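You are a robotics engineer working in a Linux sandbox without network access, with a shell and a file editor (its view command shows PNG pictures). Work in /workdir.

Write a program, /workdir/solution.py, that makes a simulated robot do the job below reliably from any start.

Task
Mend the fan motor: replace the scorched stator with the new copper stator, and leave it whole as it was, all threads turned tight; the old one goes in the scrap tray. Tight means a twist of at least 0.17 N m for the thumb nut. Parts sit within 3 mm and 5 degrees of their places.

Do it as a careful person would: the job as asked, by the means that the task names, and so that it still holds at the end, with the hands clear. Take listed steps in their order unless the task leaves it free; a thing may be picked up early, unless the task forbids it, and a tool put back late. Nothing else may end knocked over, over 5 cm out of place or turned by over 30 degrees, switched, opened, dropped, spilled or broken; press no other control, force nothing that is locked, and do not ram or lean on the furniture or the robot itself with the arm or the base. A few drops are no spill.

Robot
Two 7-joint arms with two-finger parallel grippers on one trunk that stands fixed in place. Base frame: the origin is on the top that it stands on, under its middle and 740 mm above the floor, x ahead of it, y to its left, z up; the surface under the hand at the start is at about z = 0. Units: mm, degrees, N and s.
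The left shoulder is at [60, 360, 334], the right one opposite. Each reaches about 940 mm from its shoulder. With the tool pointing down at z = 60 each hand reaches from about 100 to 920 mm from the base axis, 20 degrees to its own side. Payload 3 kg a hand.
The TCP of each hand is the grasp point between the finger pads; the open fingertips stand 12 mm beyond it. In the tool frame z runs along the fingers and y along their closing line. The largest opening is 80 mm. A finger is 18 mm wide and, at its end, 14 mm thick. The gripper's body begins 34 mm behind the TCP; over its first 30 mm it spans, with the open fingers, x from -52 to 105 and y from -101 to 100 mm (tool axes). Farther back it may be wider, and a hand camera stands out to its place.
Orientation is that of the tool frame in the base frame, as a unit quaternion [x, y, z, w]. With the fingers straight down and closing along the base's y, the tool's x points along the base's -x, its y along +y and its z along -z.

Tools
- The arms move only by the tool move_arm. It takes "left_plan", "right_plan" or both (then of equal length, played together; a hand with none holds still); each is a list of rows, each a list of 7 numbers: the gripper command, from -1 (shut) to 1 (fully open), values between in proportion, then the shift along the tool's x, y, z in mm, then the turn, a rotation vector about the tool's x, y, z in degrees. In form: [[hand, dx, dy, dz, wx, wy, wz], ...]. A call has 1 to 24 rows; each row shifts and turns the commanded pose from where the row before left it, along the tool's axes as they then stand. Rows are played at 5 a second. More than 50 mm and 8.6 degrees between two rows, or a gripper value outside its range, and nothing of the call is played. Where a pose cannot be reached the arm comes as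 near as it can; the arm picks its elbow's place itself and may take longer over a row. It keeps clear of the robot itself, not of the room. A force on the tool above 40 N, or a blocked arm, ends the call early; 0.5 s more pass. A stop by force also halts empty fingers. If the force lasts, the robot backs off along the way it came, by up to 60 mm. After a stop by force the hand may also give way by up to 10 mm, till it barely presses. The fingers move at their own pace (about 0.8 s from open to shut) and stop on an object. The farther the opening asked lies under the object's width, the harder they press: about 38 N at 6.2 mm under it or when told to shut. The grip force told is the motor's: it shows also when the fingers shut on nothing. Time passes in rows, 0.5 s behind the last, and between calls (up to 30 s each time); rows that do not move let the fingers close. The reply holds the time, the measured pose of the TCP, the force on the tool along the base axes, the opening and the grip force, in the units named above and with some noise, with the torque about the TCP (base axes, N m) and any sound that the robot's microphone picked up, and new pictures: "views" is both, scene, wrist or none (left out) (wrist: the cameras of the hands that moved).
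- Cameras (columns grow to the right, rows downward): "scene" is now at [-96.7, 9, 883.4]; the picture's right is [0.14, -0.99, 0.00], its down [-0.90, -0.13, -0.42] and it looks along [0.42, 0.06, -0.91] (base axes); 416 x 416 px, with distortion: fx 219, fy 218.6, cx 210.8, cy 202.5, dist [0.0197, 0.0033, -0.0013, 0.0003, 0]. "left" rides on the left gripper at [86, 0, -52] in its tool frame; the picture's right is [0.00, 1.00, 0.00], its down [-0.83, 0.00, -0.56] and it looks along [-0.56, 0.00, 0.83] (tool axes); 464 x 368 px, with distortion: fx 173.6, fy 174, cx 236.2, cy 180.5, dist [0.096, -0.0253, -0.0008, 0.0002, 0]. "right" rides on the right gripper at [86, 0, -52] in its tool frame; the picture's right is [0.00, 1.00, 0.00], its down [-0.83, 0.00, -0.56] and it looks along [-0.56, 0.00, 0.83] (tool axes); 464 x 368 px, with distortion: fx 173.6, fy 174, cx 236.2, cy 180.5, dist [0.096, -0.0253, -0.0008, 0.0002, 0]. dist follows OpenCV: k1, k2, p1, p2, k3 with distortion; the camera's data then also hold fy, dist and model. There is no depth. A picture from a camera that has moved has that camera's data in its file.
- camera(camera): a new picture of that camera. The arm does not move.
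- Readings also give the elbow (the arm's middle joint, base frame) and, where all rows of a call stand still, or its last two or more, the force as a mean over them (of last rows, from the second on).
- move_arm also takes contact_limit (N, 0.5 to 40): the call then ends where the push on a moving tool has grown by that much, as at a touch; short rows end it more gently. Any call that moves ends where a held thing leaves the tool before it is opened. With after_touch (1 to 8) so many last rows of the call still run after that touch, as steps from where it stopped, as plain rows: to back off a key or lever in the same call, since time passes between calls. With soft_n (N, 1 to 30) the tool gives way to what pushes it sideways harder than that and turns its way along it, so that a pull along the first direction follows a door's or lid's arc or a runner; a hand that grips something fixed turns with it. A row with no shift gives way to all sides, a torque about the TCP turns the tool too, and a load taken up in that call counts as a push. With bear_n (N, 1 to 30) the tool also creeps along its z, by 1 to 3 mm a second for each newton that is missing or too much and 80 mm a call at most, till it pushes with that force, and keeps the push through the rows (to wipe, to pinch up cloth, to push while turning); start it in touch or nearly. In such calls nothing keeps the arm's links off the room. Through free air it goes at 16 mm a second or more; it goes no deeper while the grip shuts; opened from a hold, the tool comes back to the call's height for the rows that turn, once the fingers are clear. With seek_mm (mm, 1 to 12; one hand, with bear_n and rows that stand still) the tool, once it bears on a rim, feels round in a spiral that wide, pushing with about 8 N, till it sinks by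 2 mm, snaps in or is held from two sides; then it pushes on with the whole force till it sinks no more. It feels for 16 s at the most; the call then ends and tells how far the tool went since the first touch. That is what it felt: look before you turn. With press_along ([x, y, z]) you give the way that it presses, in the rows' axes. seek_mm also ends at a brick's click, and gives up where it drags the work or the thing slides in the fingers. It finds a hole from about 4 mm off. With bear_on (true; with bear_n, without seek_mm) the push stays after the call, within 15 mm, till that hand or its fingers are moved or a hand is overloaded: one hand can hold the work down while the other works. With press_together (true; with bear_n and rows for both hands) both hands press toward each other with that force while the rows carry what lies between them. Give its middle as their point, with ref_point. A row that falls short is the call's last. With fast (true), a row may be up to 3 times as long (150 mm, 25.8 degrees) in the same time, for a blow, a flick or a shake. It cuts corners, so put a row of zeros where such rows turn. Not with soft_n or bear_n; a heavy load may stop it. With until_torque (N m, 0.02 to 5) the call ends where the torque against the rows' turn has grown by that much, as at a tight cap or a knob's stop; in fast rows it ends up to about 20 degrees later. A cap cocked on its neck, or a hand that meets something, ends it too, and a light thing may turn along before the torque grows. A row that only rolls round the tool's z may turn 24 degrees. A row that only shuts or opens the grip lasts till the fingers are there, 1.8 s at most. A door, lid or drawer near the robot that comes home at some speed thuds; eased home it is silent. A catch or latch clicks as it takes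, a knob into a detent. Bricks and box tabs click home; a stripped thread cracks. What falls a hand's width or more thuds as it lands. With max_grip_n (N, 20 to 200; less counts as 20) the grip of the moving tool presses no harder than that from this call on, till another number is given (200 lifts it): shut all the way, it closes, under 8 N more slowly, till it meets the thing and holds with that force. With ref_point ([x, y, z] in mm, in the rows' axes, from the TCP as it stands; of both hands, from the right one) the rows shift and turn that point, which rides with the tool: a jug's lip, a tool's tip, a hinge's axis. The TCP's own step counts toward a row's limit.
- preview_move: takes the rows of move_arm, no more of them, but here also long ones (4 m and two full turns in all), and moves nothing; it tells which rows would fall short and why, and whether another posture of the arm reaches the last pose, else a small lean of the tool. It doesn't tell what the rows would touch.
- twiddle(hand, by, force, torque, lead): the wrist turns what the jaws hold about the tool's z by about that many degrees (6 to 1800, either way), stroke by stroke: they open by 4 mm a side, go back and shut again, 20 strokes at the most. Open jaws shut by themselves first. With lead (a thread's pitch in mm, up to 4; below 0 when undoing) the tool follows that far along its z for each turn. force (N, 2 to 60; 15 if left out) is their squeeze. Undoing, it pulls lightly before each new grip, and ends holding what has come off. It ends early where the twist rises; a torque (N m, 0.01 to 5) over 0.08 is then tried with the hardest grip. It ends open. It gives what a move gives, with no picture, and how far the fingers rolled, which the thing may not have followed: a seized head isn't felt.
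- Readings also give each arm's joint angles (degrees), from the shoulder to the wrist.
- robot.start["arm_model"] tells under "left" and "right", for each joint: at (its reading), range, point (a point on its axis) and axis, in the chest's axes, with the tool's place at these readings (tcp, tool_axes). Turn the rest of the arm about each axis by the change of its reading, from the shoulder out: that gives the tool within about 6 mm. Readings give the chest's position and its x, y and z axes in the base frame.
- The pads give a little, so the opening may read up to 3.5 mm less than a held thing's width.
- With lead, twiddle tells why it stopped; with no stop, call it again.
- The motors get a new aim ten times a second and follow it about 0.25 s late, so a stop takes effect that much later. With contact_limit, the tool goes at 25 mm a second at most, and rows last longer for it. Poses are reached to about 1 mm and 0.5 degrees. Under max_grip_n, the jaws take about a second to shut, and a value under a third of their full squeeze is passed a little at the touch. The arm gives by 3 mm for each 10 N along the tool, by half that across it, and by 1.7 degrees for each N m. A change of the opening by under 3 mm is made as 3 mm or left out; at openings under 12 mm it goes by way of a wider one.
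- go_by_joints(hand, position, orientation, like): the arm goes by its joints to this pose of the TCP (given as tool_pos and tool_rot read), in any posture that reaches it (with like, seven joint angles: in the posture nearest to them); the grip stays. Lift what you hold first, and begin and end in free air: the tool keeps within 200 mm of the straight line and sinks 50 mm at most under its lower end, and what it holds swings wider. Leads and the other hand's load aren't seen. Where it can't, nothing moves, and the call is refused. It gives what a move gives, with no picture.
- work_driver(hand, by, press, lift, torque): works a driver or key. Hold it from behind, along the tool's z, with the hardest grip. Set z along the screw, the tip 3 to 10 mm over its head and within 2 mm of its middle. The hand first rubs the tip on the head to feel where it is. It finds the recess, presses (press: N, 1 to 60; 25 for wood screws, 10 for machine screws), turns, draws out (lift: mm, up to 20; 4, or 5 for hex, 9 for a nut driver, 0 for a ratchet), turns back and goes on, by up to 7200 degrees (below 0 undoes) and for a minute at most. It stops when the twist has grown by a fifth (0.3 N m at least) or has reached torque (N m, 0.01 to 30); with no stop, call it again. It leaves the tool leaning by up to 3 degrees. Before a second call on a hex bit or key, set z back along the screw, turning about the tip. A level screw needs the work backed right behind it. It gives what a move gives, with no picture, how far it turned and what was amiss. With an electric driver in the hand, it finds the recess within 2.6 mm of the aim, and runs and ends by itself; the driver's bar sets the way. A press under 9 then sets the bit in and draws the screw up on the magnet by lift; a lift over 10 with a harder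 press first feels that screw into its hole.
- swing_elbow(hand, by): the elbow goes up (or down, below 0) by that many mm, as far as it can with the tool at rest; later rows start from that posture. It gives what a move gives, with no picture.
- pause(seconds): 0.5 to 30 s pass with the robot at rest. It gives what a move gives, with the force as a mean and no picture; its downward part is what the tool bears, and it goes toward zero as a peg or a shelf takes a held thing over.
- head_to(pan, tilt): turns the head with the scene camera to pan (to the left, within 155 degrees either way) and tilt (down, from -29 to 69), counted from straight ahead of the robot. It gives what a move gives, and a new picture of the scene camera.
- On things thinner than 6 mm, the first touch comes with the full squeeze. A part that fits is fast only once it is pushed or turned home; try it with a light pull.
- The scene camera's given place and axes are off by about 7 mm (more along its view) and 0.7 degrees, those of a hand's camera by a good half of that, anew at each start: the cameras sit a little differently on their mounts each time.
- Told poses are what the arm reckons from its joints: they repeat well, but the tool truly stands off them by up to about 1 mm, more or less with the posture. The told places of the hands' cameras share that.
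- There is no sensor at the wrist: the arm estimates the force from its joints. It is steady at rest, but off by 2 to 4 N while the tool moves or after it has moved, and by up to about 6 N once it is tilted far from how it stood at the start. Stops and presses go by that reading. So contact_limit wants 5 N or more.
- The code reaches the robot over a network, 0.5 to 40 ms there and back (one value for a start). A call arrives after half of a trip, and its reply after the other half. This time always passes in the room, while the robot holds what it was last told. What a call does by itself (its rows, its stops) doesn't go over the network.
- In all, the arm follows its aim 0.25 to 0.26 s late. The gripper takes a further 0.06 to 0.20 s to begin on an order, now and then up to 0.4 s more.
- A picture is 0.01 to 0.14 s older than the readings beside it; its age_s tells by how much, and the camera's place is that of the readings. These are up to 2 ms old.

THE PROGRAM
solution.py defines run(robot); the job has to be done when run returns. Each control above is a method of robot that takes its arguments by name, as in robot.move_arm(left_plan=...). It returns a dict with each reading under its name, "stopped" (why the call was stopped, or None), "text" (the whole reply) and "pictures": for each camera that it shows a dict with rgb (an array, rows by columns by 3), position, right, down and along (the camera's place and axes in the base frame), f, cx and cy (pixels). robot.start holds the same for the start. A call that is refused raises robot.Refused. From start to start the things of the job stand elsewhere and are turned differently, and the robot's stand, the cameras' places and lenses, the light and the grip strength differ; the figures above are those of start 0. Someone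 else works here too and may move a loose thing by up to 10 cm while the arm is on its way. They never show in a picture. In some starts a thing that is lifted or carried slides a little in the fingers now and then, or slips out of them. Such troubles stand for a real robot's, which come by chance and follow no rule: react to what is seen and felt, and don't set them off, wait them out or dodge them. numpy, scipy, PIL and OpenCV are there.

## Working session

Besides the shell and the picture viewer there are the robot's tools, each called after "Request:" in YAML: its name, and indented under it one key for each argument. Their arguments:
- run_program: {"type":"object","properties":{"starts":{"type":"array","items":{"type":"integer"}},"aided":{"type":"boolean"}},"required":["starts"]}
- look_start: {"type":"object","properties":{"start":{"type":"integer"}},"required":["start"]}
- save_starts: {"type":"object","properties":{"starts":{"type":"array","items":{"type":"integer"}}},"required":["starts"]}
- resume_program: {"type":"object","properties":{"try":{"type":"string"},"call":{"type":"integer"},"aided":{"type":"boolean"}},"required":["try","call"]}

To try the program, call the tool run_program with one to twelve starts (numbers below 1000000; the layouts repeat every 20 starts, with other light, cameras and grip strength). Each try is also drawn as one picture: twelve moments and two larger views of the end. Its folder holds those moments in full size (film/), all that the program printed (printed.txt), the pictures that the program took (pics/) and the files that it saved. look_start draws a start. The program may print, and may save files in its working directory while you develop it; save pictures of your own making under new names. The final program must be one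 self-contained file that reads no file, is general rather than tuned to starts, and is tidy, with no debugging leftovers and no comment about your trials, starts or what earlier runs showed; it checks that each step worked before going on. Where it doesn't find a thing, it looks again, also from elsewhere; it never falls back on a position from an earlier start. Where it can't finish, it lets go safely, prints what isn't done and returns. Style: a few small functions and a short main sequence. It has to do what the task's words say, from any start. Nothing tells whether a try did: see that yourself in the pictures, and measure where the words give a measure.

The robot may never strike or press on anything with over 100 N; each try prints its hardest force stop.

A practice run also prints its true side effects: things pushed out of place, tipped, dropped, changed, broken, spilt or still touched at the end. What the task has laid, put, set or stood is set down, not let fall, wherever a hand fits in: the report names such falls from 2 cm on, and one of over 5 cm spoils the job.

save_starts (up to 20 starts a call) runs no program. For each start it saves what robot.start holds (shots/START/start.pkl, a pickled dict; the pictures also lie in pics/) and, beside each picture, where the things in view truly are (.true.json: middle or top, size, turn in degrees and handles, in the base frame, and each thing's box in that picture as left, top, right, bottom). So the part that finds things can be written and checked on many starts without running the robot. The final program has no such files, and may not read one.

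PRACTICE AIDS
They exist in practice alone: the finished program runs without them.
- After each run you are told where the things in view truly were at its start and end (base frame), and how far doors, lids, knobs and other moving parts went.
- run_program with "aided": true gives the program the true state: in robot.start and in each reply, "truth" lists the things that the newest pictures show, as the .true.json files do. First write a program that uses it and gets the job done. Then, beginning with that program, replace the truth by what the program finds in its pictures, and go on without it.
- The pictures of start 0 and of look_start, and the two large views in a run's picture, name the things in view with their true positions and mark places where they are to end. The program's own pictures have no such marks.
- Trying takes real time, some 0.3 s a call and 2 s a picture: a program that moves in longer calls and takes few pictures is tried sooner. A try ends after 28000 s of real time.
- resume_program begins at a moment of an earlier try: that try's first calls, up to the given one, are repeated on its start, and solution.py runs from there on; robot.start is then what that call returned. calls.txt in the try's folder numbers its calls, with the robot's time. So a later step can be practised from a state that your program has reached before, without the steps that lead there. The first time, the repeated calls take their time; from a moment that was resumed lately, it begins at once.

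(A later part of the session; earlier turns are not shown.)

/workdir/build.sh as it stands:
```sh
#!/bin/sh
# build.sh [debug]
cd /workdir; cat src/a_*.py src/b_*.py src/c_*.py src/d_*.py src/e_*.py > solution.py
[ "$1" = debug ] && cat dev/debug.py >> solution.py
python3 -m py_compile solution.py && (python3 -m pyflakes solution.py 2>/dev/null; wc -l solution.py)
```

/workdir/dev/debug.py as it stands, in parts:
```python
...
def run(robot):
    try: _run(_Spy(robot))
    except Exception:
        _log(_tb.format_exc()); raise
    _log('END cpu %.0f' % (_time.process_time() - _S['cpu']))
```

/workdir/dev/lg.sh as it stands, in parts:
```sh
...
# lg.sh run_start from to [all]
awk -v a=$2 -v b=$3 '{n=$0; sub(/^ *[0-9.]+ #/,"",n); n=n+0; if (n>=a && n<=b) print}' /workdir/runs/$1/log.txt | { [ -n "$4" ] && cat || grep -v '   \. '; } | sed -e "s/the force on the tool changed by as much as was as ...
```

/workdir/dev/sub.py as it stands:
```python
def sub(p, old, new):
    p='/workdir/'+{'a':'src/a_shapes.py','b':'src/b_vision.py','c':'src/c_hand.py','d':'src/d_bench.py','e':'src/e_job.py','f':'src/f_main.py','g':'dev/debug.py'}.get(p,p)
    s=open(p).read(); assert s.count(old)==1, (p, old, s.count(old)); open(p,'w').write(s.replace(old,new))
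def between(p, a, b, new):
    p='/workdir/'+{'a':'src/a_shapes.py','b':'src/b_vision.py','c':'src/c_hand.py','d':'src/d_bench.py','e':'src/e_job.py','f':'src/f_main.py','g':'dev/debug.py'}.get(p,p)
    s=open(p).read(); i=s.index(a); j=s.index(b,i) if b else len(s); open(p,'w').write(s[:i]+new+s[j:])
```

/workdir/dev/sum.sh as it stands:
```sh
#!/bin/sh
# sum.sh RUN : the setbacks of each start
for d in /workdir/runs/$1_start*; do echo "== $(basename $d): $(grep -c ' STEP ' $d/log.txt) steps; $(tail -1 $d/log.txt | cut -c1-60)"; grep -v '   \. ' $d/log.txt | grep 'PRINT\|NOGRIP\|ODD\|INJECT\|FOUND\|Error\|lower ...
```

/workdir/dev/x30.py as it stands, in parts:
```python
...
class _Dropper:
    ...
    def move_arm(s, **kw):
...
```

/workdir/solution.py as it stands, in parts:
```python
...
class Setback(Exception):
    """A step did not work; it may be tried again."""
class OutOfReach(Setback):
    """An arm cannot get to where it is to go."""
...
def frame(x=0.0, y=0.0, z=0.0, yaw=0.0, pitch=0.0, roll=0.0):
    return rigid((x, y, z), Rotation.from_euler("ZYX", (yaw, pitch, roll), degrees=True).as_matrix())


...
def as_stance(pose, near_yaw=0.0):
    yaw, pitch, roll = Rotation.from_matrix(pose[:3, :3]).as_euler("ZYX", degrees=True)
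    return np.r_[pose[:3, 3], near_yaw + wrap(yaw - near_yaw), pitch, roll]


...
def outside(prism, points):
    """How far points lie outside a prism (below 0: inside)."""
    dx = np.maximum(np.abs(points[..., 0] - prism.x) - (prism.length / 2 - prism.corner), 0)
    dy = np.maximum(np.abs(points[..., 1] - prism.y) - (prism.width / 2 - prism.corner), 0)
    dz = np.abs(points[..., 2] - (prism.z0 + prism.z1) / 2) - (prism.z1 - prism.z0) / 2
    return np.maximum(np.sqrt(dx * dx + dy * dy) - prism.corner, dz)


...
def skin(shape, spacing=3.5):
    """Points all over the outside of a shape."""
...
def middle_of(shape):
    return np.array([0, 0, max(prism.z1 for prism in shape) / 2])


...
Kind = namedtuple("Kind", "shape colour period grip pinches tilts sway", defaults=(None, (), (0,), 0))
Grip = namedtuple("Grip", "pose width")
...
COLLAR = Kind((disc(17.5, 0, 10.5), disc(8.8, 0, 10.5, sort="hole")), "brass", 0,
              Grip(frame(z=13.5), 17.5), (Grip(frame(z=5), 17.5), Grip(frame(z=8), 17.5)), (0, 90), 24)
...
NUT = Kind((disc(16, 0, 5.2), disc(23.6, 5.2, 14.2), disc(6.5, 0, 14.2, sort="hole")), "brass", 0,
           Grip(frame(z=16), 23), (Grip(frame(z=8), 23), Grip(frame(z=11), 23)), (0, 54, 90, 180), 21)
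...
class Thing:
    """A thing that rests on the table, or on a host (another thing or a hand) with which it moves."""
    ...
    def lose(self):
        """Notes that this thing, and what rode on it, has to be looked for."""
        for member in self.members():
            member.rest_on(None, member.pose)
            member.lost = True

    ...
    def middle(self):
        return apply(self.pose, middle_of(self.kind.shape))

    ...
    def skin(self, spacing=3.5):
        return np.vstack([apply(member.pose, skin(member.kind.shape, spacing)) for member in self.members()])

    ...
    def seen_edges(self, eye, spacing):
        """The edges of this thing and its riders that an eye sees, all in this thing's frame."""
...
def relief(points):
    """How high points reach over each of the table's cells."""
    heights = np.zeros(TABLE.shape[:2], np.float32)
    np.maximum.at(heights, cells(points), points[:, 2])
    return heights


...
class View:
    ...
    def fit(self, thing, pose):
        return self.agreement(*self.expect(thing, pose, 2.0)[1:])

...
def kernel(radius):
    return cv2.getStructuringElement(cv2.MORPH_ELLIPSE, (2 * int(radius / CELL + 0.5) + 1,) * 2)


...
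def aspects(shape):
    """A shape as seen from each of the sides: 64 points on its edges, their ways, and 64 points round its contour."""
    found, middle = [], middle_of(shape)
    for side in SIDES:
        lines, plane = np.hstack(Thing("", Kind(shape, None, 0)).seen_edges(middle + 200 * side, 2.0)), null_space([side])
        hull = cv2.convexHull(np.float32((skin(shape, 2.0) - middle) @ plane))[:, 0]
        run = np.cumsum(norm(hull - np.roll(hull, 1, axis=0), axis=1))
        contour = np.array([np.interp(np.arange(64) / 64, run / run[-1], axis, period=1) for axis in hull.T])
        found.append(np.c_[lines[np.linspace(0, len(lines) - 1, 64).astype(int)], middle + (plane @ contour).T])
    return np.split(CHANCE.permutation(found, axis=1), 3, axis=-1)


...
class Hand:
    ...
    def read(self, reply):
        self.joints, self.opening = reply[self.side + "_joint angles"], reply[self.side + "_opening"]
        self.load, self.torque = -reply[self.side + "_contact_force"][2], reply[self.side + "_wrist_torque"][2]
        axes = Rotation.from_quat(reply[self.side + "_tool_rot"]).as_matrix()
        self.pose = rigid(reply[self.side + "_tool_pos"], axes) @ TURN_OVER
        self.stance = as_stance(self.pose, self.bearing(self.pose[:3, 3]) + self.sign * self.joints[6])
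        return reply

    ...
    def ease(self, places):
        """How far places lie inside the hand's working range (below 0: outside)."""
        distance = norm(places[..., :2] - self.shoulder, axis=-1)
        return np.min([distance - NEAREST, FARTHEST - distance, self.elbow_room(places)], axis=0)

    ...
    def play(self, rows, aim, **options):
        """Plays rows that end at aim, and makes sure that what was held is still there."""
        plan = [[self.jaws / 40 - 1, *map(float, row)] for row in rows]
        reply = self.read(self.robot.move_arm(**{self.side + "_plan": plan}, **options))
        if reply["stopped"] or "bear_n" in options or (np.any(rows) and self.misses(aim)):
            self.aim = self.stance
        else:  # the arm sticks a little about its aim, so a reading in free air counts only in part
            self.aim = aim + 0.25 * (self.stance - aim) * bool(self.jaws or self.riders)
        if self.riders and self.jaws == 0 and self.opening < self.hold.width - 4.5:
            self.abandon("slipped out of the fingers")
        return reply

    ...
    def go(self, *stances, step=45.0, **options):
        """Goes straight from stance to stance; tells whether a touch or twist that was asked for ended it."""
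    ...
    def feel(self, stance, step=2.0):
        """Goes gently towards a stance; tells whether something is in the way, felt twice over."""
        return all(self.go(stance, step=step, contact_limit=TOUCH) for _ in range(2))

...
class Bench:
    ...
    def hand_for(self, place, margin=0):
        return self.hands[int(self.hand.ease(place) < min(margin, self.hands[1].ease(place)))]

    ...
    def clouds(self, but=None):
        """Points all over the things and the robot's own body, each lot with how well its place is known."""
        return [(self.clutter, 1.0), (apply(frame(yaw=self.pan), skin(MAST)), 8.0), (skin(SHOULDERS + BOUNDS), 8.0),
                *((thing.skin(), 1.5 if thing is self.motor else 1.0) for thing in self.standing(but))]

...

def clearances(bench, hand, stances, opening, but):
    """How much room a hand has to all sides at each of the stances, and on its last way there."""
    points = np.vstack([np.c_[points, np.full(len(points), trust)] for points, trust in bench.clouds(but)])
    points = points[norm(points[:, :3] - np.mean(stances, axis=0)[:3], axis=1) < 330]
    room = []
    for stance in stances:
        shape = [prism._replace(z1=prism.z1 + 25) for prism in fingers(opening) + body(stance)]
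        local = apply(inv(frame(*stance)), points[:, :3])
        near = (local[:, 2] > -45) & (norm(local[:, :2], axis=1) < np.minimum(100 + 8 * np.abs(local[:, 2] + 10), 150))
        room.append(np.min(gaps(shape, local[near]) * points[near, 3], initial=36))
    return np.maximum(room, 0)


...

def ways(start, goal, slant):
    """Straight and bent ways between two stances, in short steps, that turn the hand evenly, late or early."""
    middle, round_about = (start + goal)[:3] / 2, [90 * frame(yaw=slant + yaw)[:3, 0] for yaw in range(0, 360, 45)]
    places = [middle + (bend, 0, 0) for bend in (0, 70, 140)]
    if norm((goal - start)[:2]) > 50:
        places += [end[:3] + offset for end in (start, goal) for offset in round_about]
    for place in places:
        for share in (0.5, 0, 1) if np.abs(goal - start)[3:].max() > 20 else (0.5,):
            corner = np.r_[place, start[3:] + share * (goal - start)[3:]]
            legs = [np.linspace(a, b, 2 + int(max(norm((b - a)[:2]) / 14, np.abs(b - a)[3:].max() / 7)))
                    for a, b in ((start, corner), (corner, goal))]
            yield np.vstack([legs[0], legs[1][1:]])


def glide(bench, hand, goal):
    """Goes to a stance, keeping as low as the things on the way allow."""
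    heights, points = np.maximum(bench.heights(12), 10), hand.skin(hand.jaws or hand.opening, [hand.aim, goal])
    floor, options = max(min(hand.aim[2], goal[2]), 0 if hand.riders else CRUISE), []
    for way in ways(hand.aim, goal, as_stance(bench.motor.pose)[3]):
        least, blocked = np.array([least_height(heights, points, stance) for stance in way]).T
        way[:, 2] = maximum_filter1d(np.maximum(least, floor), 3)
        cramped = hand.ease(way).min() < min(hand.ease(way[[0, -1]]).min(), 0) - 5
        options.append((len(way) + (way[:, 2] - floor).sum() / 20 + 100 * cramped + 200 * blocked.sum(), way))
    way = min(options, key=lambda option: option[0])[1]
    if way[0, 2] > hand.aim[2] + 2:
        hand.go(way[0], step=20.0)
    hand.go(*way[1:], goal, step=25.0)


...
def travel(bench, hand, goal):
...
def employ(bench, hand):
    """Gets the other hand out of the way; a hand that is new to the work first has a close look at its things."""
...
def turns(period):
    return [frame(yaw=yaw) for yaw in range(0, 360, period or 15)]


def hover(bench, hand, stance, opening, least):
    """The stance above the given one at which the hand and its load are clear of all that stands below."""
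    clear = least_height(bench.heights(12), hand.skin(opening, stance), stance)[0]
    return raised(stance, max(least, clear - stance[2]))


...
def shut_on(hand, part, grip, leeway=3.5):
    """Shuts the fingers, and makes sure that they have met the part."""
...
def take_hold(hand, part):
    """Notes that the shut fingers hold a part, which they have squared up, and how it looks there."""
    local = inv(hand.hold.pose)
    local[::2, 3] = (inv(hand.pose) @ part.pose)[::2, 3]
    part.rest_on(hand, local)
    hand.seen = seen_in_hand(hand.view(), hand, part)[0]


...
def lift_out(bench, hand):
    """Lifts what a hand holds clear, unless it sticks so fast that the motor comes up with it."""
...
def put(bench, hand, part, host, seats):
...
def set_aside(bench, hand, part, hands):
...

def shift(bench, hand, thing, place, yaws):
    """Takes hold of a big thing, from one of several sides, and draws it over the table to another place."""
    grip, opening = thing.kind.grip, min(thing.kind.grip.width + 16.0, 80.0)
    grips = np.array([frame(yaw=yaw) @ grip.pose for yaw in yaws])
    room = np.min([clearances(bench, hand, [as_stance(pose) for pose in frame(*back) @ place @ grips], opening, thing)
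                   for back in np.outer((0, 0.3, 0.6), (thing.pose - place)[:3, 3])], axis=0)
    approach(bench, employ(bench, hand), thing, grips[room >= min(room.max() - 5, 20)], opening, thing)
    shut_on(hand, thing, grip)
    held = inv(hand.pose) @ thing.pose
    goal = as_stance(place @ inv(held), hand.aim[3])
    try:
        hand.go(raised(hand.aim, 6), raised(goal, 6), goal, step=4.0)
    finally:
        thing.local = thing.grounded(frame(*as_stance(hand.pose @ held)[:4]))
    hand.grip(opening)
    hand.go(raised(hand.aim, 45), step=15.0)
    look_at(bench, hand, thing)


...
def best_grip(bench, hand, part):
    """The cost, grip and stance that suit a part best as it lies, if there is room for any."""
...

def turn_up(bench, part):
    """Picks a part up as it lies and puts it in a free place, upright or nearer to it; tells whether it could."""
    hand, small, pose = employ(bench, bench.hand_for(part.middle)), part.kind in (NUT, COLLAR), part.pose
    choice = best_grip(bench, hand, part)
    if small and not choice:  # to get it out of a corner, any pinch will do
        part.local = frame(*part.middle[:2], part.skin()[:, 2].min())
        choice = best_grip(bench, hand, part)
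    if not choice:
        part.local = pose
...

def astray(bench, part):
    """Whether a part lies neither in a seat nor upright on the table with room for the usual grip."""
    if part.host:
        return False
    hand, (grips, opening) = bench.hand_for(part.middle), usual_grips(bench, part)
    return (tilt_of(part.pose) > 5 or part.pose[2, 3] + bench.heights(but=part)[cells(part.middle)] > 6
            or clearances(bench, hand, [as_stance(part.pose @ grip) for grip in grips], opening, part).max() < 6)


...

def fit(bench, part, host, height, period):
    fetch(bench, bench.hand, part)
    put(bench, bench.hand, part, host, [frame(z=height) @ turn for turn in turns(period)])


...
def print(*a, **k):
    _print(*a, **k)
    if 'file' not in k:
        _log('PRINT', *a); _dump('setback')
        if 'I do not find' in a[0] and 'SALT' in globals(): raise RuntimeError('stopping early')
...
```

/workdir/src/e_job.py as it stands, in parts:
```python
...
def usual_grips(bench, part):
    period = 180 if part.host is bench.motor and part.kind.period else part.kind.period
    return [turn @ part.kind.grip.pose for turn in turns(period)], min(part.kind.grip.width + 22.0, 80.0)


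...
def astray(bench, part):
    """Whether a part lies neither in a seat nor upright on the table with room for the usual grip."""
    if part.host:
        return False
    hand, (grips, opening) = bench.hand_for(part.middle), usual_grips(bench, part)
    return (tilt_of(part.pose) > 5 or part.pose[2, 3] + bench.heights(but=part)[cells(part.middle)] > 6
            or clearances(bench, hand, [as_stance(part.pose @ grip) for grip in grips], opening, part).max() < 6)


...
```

View /workdir/runs/042_start58/film.png

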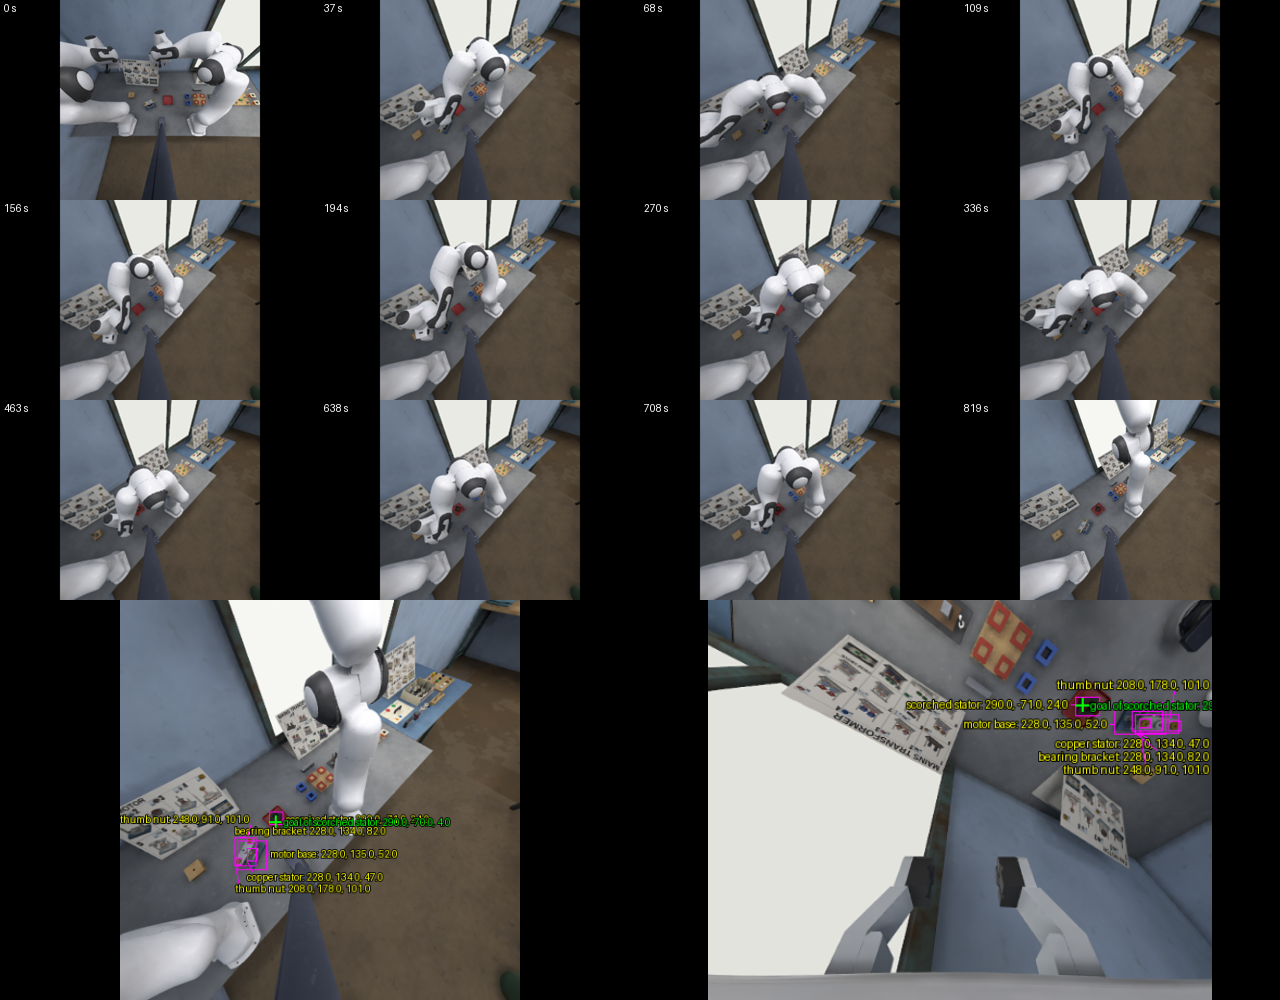

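```bash
cd /workdir && dev/sum.sh 042; grep -n -B3 -A4 'passed its limit' runs/042_start58/log.txt | sed -e "s/the force on the tool changed by as much as was asked; the commanded.*/TOUCH/" -e 's/  */ /g' -e 's/, / /g' | cut -c1-200
```

```text
== 042_start48: 12 steps;  824.8 #523 END cpu 27
== 042_start49: 12 steps;  889.0 #557 END cpu 35
== 042_start51: 12 steps;  886.6 #605 END cpu 32
== 042_start53: 12 steps; 1016.6 #600 END cpu 75
 470.9 #289 ! the new stator is not where it was.
 563.3 #319 FOUND new stator None [253 237 18] tilt 0 fit 0.56 err [-0.2 0.4 -1.5] yaw 0.3 tilt 0
== 042_start54: 12 steps;  939.0 #589 END cpu 37
== 042_start55: 12 steps;  818.2 #526 END cpu 34
== 042_start56: 12 steps;  929.4 #560 END cpu 72
 419.4 #258 ! the new stator is not where it was.
 508.7 #288 FOUND new stator None [-263 34 18] tilt 0 fit 0.57 err [ 0. 1.4 -0.9] yaw -0.1 tilt 0
== 042_start58: 12 steps;  818.9 #525 END cpu 27
== 042_start65: 12 steps;  848.4 #533 END cpu 32
== 042_start66: 12 steps;  831.7 #552 END cpu 29
== 042_start67: 12 steps;  925.7 #571 END cpu 44
== 042_start72: 12 steps;  894.4 #555 END cpu 61
 103.2 #41 ODD new stator 56 [139 224 28 127 0 -0] o 55.8 rest 0
 143 #65 FOUND new stator None [2 -167 18] tilt 0 fit 0.71 err [-0.6 -1. -0.9] yaw 0.3 tilt 0
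330- 455.0 #284 . r move 1 {'views': 'wrist'} [217.5 157.9 142.2 115.2 0.2 -0.1] o 56.0 F [0.1 1.3 -1.7] Tz 0.02 q [96 17 -23 128 10 35 -49] 
331- 455.0 #284 inhand new stator fit 0.80 seen [ 10.3 0.4 -26.3 0. 0.5 0. ] kept [ 10.5 0. -26.7 0. 0. 0. ] err [ 0. -0.6 -0.6] yaw 0.2 tilt 1
332- 457.6 #285 . r move 10 [232.5 125.7 81.3 115.1 0.3 -0.2] o 56.0 F [-0.3 0.0 -1.7] Tz -0.11 q [93 22 -20 133 17 26 -56] 
333: 461.2 #286 . r move 17 {'contact_limit': 7.0} [232.5 125.5 53.8 115.2 0.2 -0.3] o 56.0 F [-0.2 1.8 -1.2] Tz -0.02 q [90 26 -18 132 19 23 -58] ['stopped in row 16 (right hand): the force on the to
334- 462.4 #287 . r move 3 {'contact_limit': 7.0} [232.3 125.4 53.7 115.3 0.3 -0.0] o 56.0 F [-0.1 0.5 -0.7] Tz -0.06 q [90 26 -17 132 19 23 -58] ["stopped in row 3 (right hand): TOUCH
335- 462.4 #287 lower True [-0.6 0.1 -0.7 0.1 0.3 -0. ]
336- 463.4 #288 . r move 1 [232.3 125.4 53.7 115.3 0.3 -0.0] o 67.8 F [0.2 0.4 1.8] Tz -0.06 q [90 26 -17 132 19 23 -58] 
337- 464.7 #289 . r move 4 [232.7 125.2 98.1 115.3 0.3 -0.0] o 67.8 F [0.7 1.1 0.4] Tz -0.16 q [92 19 -20 134 14 28 -55] 
```

```bash
cd /workdir && ./build.sh && awk 'length>120 {print FILENAME": "FNR": "length": "$0}' src/*.py; cat > dev/unused.py <<'E'
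import ast,re,collections
src=open('/workdir/solution.py').read(); t=ast.parse(src)
words=collections.Counter(re.findall(r'[A-Za-z_]\w*',re.sub(r'(?s)""".*?"""|#[^\n]*','',src)))
for n in ast.walk(t):
    if isinstance(n,(ast.FunctionDef,ast.ClassDef)) and words[n.name]<2 and not n.name.startswith('__'): print('def',n.name)
    if isinstance(n,(ast.Import,ast.ImportFrom)):
        for a in n.names:
            if words[a.asname or a.name]<2: print('import',a.name)
for n in t.body:
    if isinstance(n,ast.Assign):
        for x in ast.walk(n.targets[0]):
            if isinstance(x,ast.Name) and words[x.id]<2: print('const',x.id)
top=[n.name for n in t.body if isinstance(n,(ast.FunctionDef,ast.ClassDef))]
print('dups',[k for k,v in collections.Counter(top).items() if v>1])
for f in ast.walk(t):
    if isinstance(f,ast.FunctionDef):
        st={x.id for x in ast.walk(f) if isinstance(x,ast.Name) and isinstance(x.ctx,ast.Store)}|{a.arg for a in f.args.args}
        ld={x.id for x in ast.walk(f) if isinstance(x,ast.Name) and isinstance(x.ctx,ast.Load)}
        if st-ld-{'_','self'}: print(f.name,'unused',st-ld-{'_','self'})
        if st&set(top): print(f.name,'shadows',st&set(top))
        if f.end_lineno-f.lineno>27: print(f.name,'long',f.end_lineno-f.lineno)
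E
python3 dev/unused.py; grep -l -i 'warn' runs/04*/printed.txt runs/03*/printed.txt 2>/dev/null | head; cat dev/inject.sh; cat dev/inject.py 2>/dev/null | head -50
```

```text
1713 solution.py
src/a_shapes.py: 115: 123:         solid = solid & (outside(prism, points) > 0.2) if prism.sort == "hole" else solid | (outside(prism, points) < -0.2)
src/a_shapes.py: 174: 128:              "grey", 0, Grip(frame(z=86), 8), (Grip(frame(z=29), 30), *(Grip(frame(z=z), 8) for z in (6, 74, 86, 96))), (0, 78))
src/b_vision.py: 115: 121:         colours = cv2.cvtColor(self.rgb / (np.median(bare, axis=0) if len(bare) else np.float32(100)), cv2.COLOR_RGB2HSV)
src/b_vision.py: 248: 122:         lines, plane = np.hstack(Thing("", Kind(shape, None, 0)).seen_edges(middle + 200 * side, 2.0)), null_space([side])
src/d_bench.py: 62: 121:         return np.max([cv2.dilate(relief(points), kernel(margin / trust)) for points, trust in self.clouds(but)], axis=0)
dups []
edges shadows {'ways'}
detect shadows {'fit'}
aspects shadows {'run'}
likeness shadows {'ways'}
clearances unused {'hand'}
spot shadows {'fit'}
overlooks shadows {'shift'}
find shadows {'fit'}
seen_in_hand shadows {'fit'}
check_hold shadows {'fit'}
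odd_grips shadows {'shift'}
turn_up long 29
seen_edges shadows {'ways'}
expect shadows {'ways'}
sighting shadows {'shift'}
runs/034_start12/printed.txt
runs/034_start13/printed.txt
#!/bin/sh
# inject.sh SALT MOST 'ODDS' 'FAR'
cd /workdir; ./build.sh debug; printf 'SALT = %s\nMOST = %s\nODDS = %s\nFAR = %s\n' "$1" "$2" "$3" "${4:-(20, 260)}" >> solution.py; cat dev/x30.py >> solution.py; python3 -m py_compile solution.py
```

```bash
cd /workdir && grep -h -i -A1 'warn' runs/034_start12/printed.txt | head -5; cat dev/x30.py; python3 -c "import scipy; print(scipy.__version__)"
```

```text
solution.py:1647: UserWarning: Gimbal lock detected. Setting third angle to zero since it is not possible to uniquely determine all angles.
  if after: after(r, *a, **k)

# ---- practice only: opens the fingers now and then during a carry, to try the recovery
import random
_rnd = random.Random(); _D = dict(left=None, count=0, hand=None)
def _armed(r, hand, part):
    _D['left'], _D['hand'] = None, hand
    if hand.hold is part.kind.grip and _D['count'] < MOST and _rnd.random() < ODDS.get(part.name, 0) and part not in _D:
        _D['left'] = _rnd.uniform(*FAR); _D[part] = 1
_wrap('take_hold', _armed)
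class _Dropper:
    def __init__(s, r): s._r = r; s.start = r.start; s.Refused = r.Refused
    def __getattr__(s, name): return getattr(s._r, name)
    def move_arm(s, **kw):
        hand = _D['hand']; key = hand and hand.side + '_plan'
        if _D['left'] is None or not hand.riders or key not in kw or len(kw) > 1: return s._r.move_arm(**kw)
        plan = kw[key]
        for k, row in enumerate(plan):
            _D['left'] -= norm(row[1:4])
            if _D['left'] < 0:
                _D['left'] = None; _D['count'] += 1; g = min(hand.hold.width + 14, 80) / 40 - 1
                _log('INJECT', hand.riders[0].name)
                first = plan[:k] + [[g] + r[1:] for r in plan[k:k + 3]]
                s._r.move_arm(**{key: first}); s._r.move_arm(**{key: [[g] + [0] * 6]})
                return dict(s._r.move_arm(**{key: [[-1] + [0] * 6]}), stopped='practice drop')
        return s._r.move_arm(**kw)
_job = _run
def _run(robot):
    _rnd.seed(int(abs(robot.start['left_tool_pos'][0]) * 977 + abs(robot.start['right_joint angles'][0]) * 131) + SALT)
    _job(_Dropper(robot))
1.16.1
```

```bash
cd /workdir && cp -r src src_v042 && cat > /tmp/p.py <<'E'
import sys,re; sys.path.insert(0,'dev')
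from sub import *
sub('a','''        solid = solid & (outside(prism, points) > 0.2) if prism.sort == "hole" else solid | (outside(prism, points) < -0.2)
''','''        gap = outside(prism, points)
        solid = solid & (gap > 0.2) if prism.sort == "hole" else solid | (gap < -0.2)
''')
sub('a','''             "grey", 0, Grip(frame(z=86), 8), (Grip(frame(z=29), 30), *(Grip(frame(z=z), 8) for z in (6, 74, 86, 96))), (0, 78))
''','''             "grey", 0, Grip(frame(z=86), 8),
             (Grip(frame(z=29), 30), *(Grip(frame(z=z), 8) for z in (6, 74, 86, 96))), (0, 78))
''')
sub('b','''        colours = cv2.cvtColor(self.rgb / (np.median(bare, axis=0) if len(bare) else np.float32(100)), cv2.COLOR_RGB2HSV)
''','''        grey = np.median(bare, axis=0) if len(bare) else np.float32(100)
        colours = cv2.cvtColor(self.rgb / grey, cv2.COLOR_RGB2HSV)
''')
sub('b','''        lines, plane = np.hstack(Thing("", Kind(shape, None, 0)).seen_edges(middle + 200 * side, 2.0)), null_space([side])
''','''        lines, plane = np.hstack(thing.seen_edges(middle + 200 * side, 2.0)), null_space([side])
''')
sub('b','''    found, middle = [], middle_of(shape)
''','''    found, middle, thing = [], middle_of(shape), Thing("", Kind(shape, None, 0))
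''')
sub('b','''        run = np.cumsum(norm(hull - np.roll(hull, 1, axis=0), axis=1))
        contour = np.array([np.interp(np.arange(64) / 64, run / run[-1], axis, period=1) for axis in hull.T])''','''        arc = np.cumsum(norm(hull - np.roll(hull, 1, axis=0), axis=1))
        contour = np.array([np.interp(np.arange(64) / 64, arc / arc[-1], axis, period=1) for axis in hull.T])''')
sub('d','''        return np.max([cv2.dilate(relief(points), kernel(margin / trust)) for points, trust in self.clouds(but)], axis=0)
''','''        reliefs = [cv2.dilate(relief(points), kernel(margin / trust)) for points, trust in self.clouds(but)]
        return np.max(reliefs, axis=0)
''')
for p in ('d_bench','e_job'):
    f='/workdir/src/%s.py'%p; s=open(f).read()
    s=s.replace('clearances(bench, hand, ','clearances(bench, ')
    s=s.replace('def ways(','def routes(').replace('in ways(','in routes(')
    s=s.replace('def shift(','def drag(').replace('shift(bench, ','drag(bench, ')
    s=s.replace('def fit(bench','def install(bench').replace(' fit(bench, ',' install(bench, ').replace('", fit, ','", install, ')
    open(f,'w').write(s)
sub('c','''        reply = self.read(self.robot.move_arm(**{self.side + "_plan": plan}, **options))
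''','''        try:
            reply = self.read(self.robot.move_arm(**{self.side + "_plan": plan}, **options))
        except self.robot.Refused as refusal:
            raise OutOfReach(f"a move of the {self.side} hand was refused: {refusal}") from refusal
''')
between('e','def turn_up(','def astray(','''def slide_round(bench, hand, part, grip, stance):
    """Brings the open fingers round a fallen part, along their own direction."""
    before = as_stance(frame(*stance) @ frame(z=25), stance[3])
    hand.grip(grip.width + 14.0)
    travel(bench, hand, hover(bench, hand, before, hand.opening, 10))
    if hand.feel(before, step=4.0) or hand.feel(stance, step=3.0):
        hand.barred.append(stance)
        hand.feel(as_stance(hand.pose @ frame(z=25), stance[3]), step=4.0)
        part.lose()
        raise Setback(f"something is in the way at the {part.name}")
    hand.go(stance)


def turn_up(bench, part):
    """Picks a part up as it lies and puts it in a free place, upright or nearer to it; tells whether it could."""
    hand, small, pose = employ(bench, bench.hand_for(part.middle)), part.kind in (NUT, COLLAR), part.pose
    choice = best_grip(bench, hand, part)
    if small and not choice:  # to get it out of a corner, any pinch will do
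        part.local = frame(*part.middle[:2], part.skin()[:, 2].min())
        choice = best_grip(bench, hand, part)
    if not choice:
        part.local = pose
        return False
    cost, grip, stance = choice
    if cost > 60:  # it will not stand yet, so it is to be put down facing another way
        hand.barred.append(stance)
    slide_round(bench, hand, part, grip, stance)
    shut_on(hand, part, grip, 11 if small else 3.5)
    take_hold(hand, part)
    lift_out(bench, hand)
    if part is bench.rotor and cost < 60 and hand.ease(bench.block.middle) > 0:
        put(bench, hand, part, bench.block, [frame(z=2) @ turn for turn in turns(0)])
    else:
        set_aside(bench, hand, part, [hand])
    return True


''')
E
python3 /tmp/p.py && ./build.sh && python3 dev/unused.py; awk 'length>120' solution.py; grep -n 'clearances(\|drag(\|install\|routes(' solution.py | cut -c1-150; grep -l Traceback runs/03[5-9]*/log.txt runs/04*/log.txt; grep -n 'clearances\|shift(' dev/off.py dev/debug.py
```

```text
1725 solution.py
dups []
astray unused {'hand'}
862:def clearances(bench, stances, opening, but):
879:    room = clearances(bench, stances, opening, but)
896:def routes(start, goal, slant):
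914:    for way in routes(hand.aim, goal, as_stance(bench.motor.pose)[3]):
1037:    room = clearances(bench, stances, hand.opening, None)
1266:        if clearances(bench, [raised(lookout, 40)], hand.opening, host)[0] < 8:
1356:def drag(bench, hand, thing, place, yaws):
1360:    room = np.min([clearances(bench, [as_stance(pose) for pose in frame(*back) @ place @ grips], opening, thing)
1394:        drag(bench, bench.hand, motor, places[best], [yaw for yaw in range(0, 360, 15) if abs(wrap(yaw, 180)) < 65])
1490:            or clearances(bench, [as_stance(part.pose @ grip) for grip in grips], opening, part).max() < 6)
1516:        drag(bench, bench.hand_for(thing.middle), thing, home, range(0, 360, 90))
1551:def install(bench, part, host, height, period):
1565:        install(bench, bench.collar, bench.motor, 85.0, 180)
1581:    free = clearances(bench, [np.r_[place, yaw, 0, 0] for yaw in yaws], NUT_CLEAR, bench.motor) >= 8
1709:             ("stand the rotor in its block", install, bench.rotor, bench.block, 2.0, 0),
1711:             ("fit the new stator", install, bench.new, motor, 27.0, 180),
1712:             ("fit the rotor", install, bench.rotor, motor, 18.0, 0),
1714:             ("fit the bracket", install, bench.bracket, motor, 58.8, 180),
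```

```bash
cd /workdir && python3 - <<'E'
import sys; sys.path.insert(0,'dev')
from sub import *
sub('e','''    hand, (grips, opening) = bench.hand_for(part.middle), usual_grips(bench, part)
''','''    grips, opening = usual_grips(bench, part)
''')
E
dev/inject.sh 43 2 "{'thumb nut':0.35,'bracket':0.3,'rotor':0.35,'scorched stator':0.2,'new stator':0.25}" '(20, 300)'
```

```text
1818 solution.py
```

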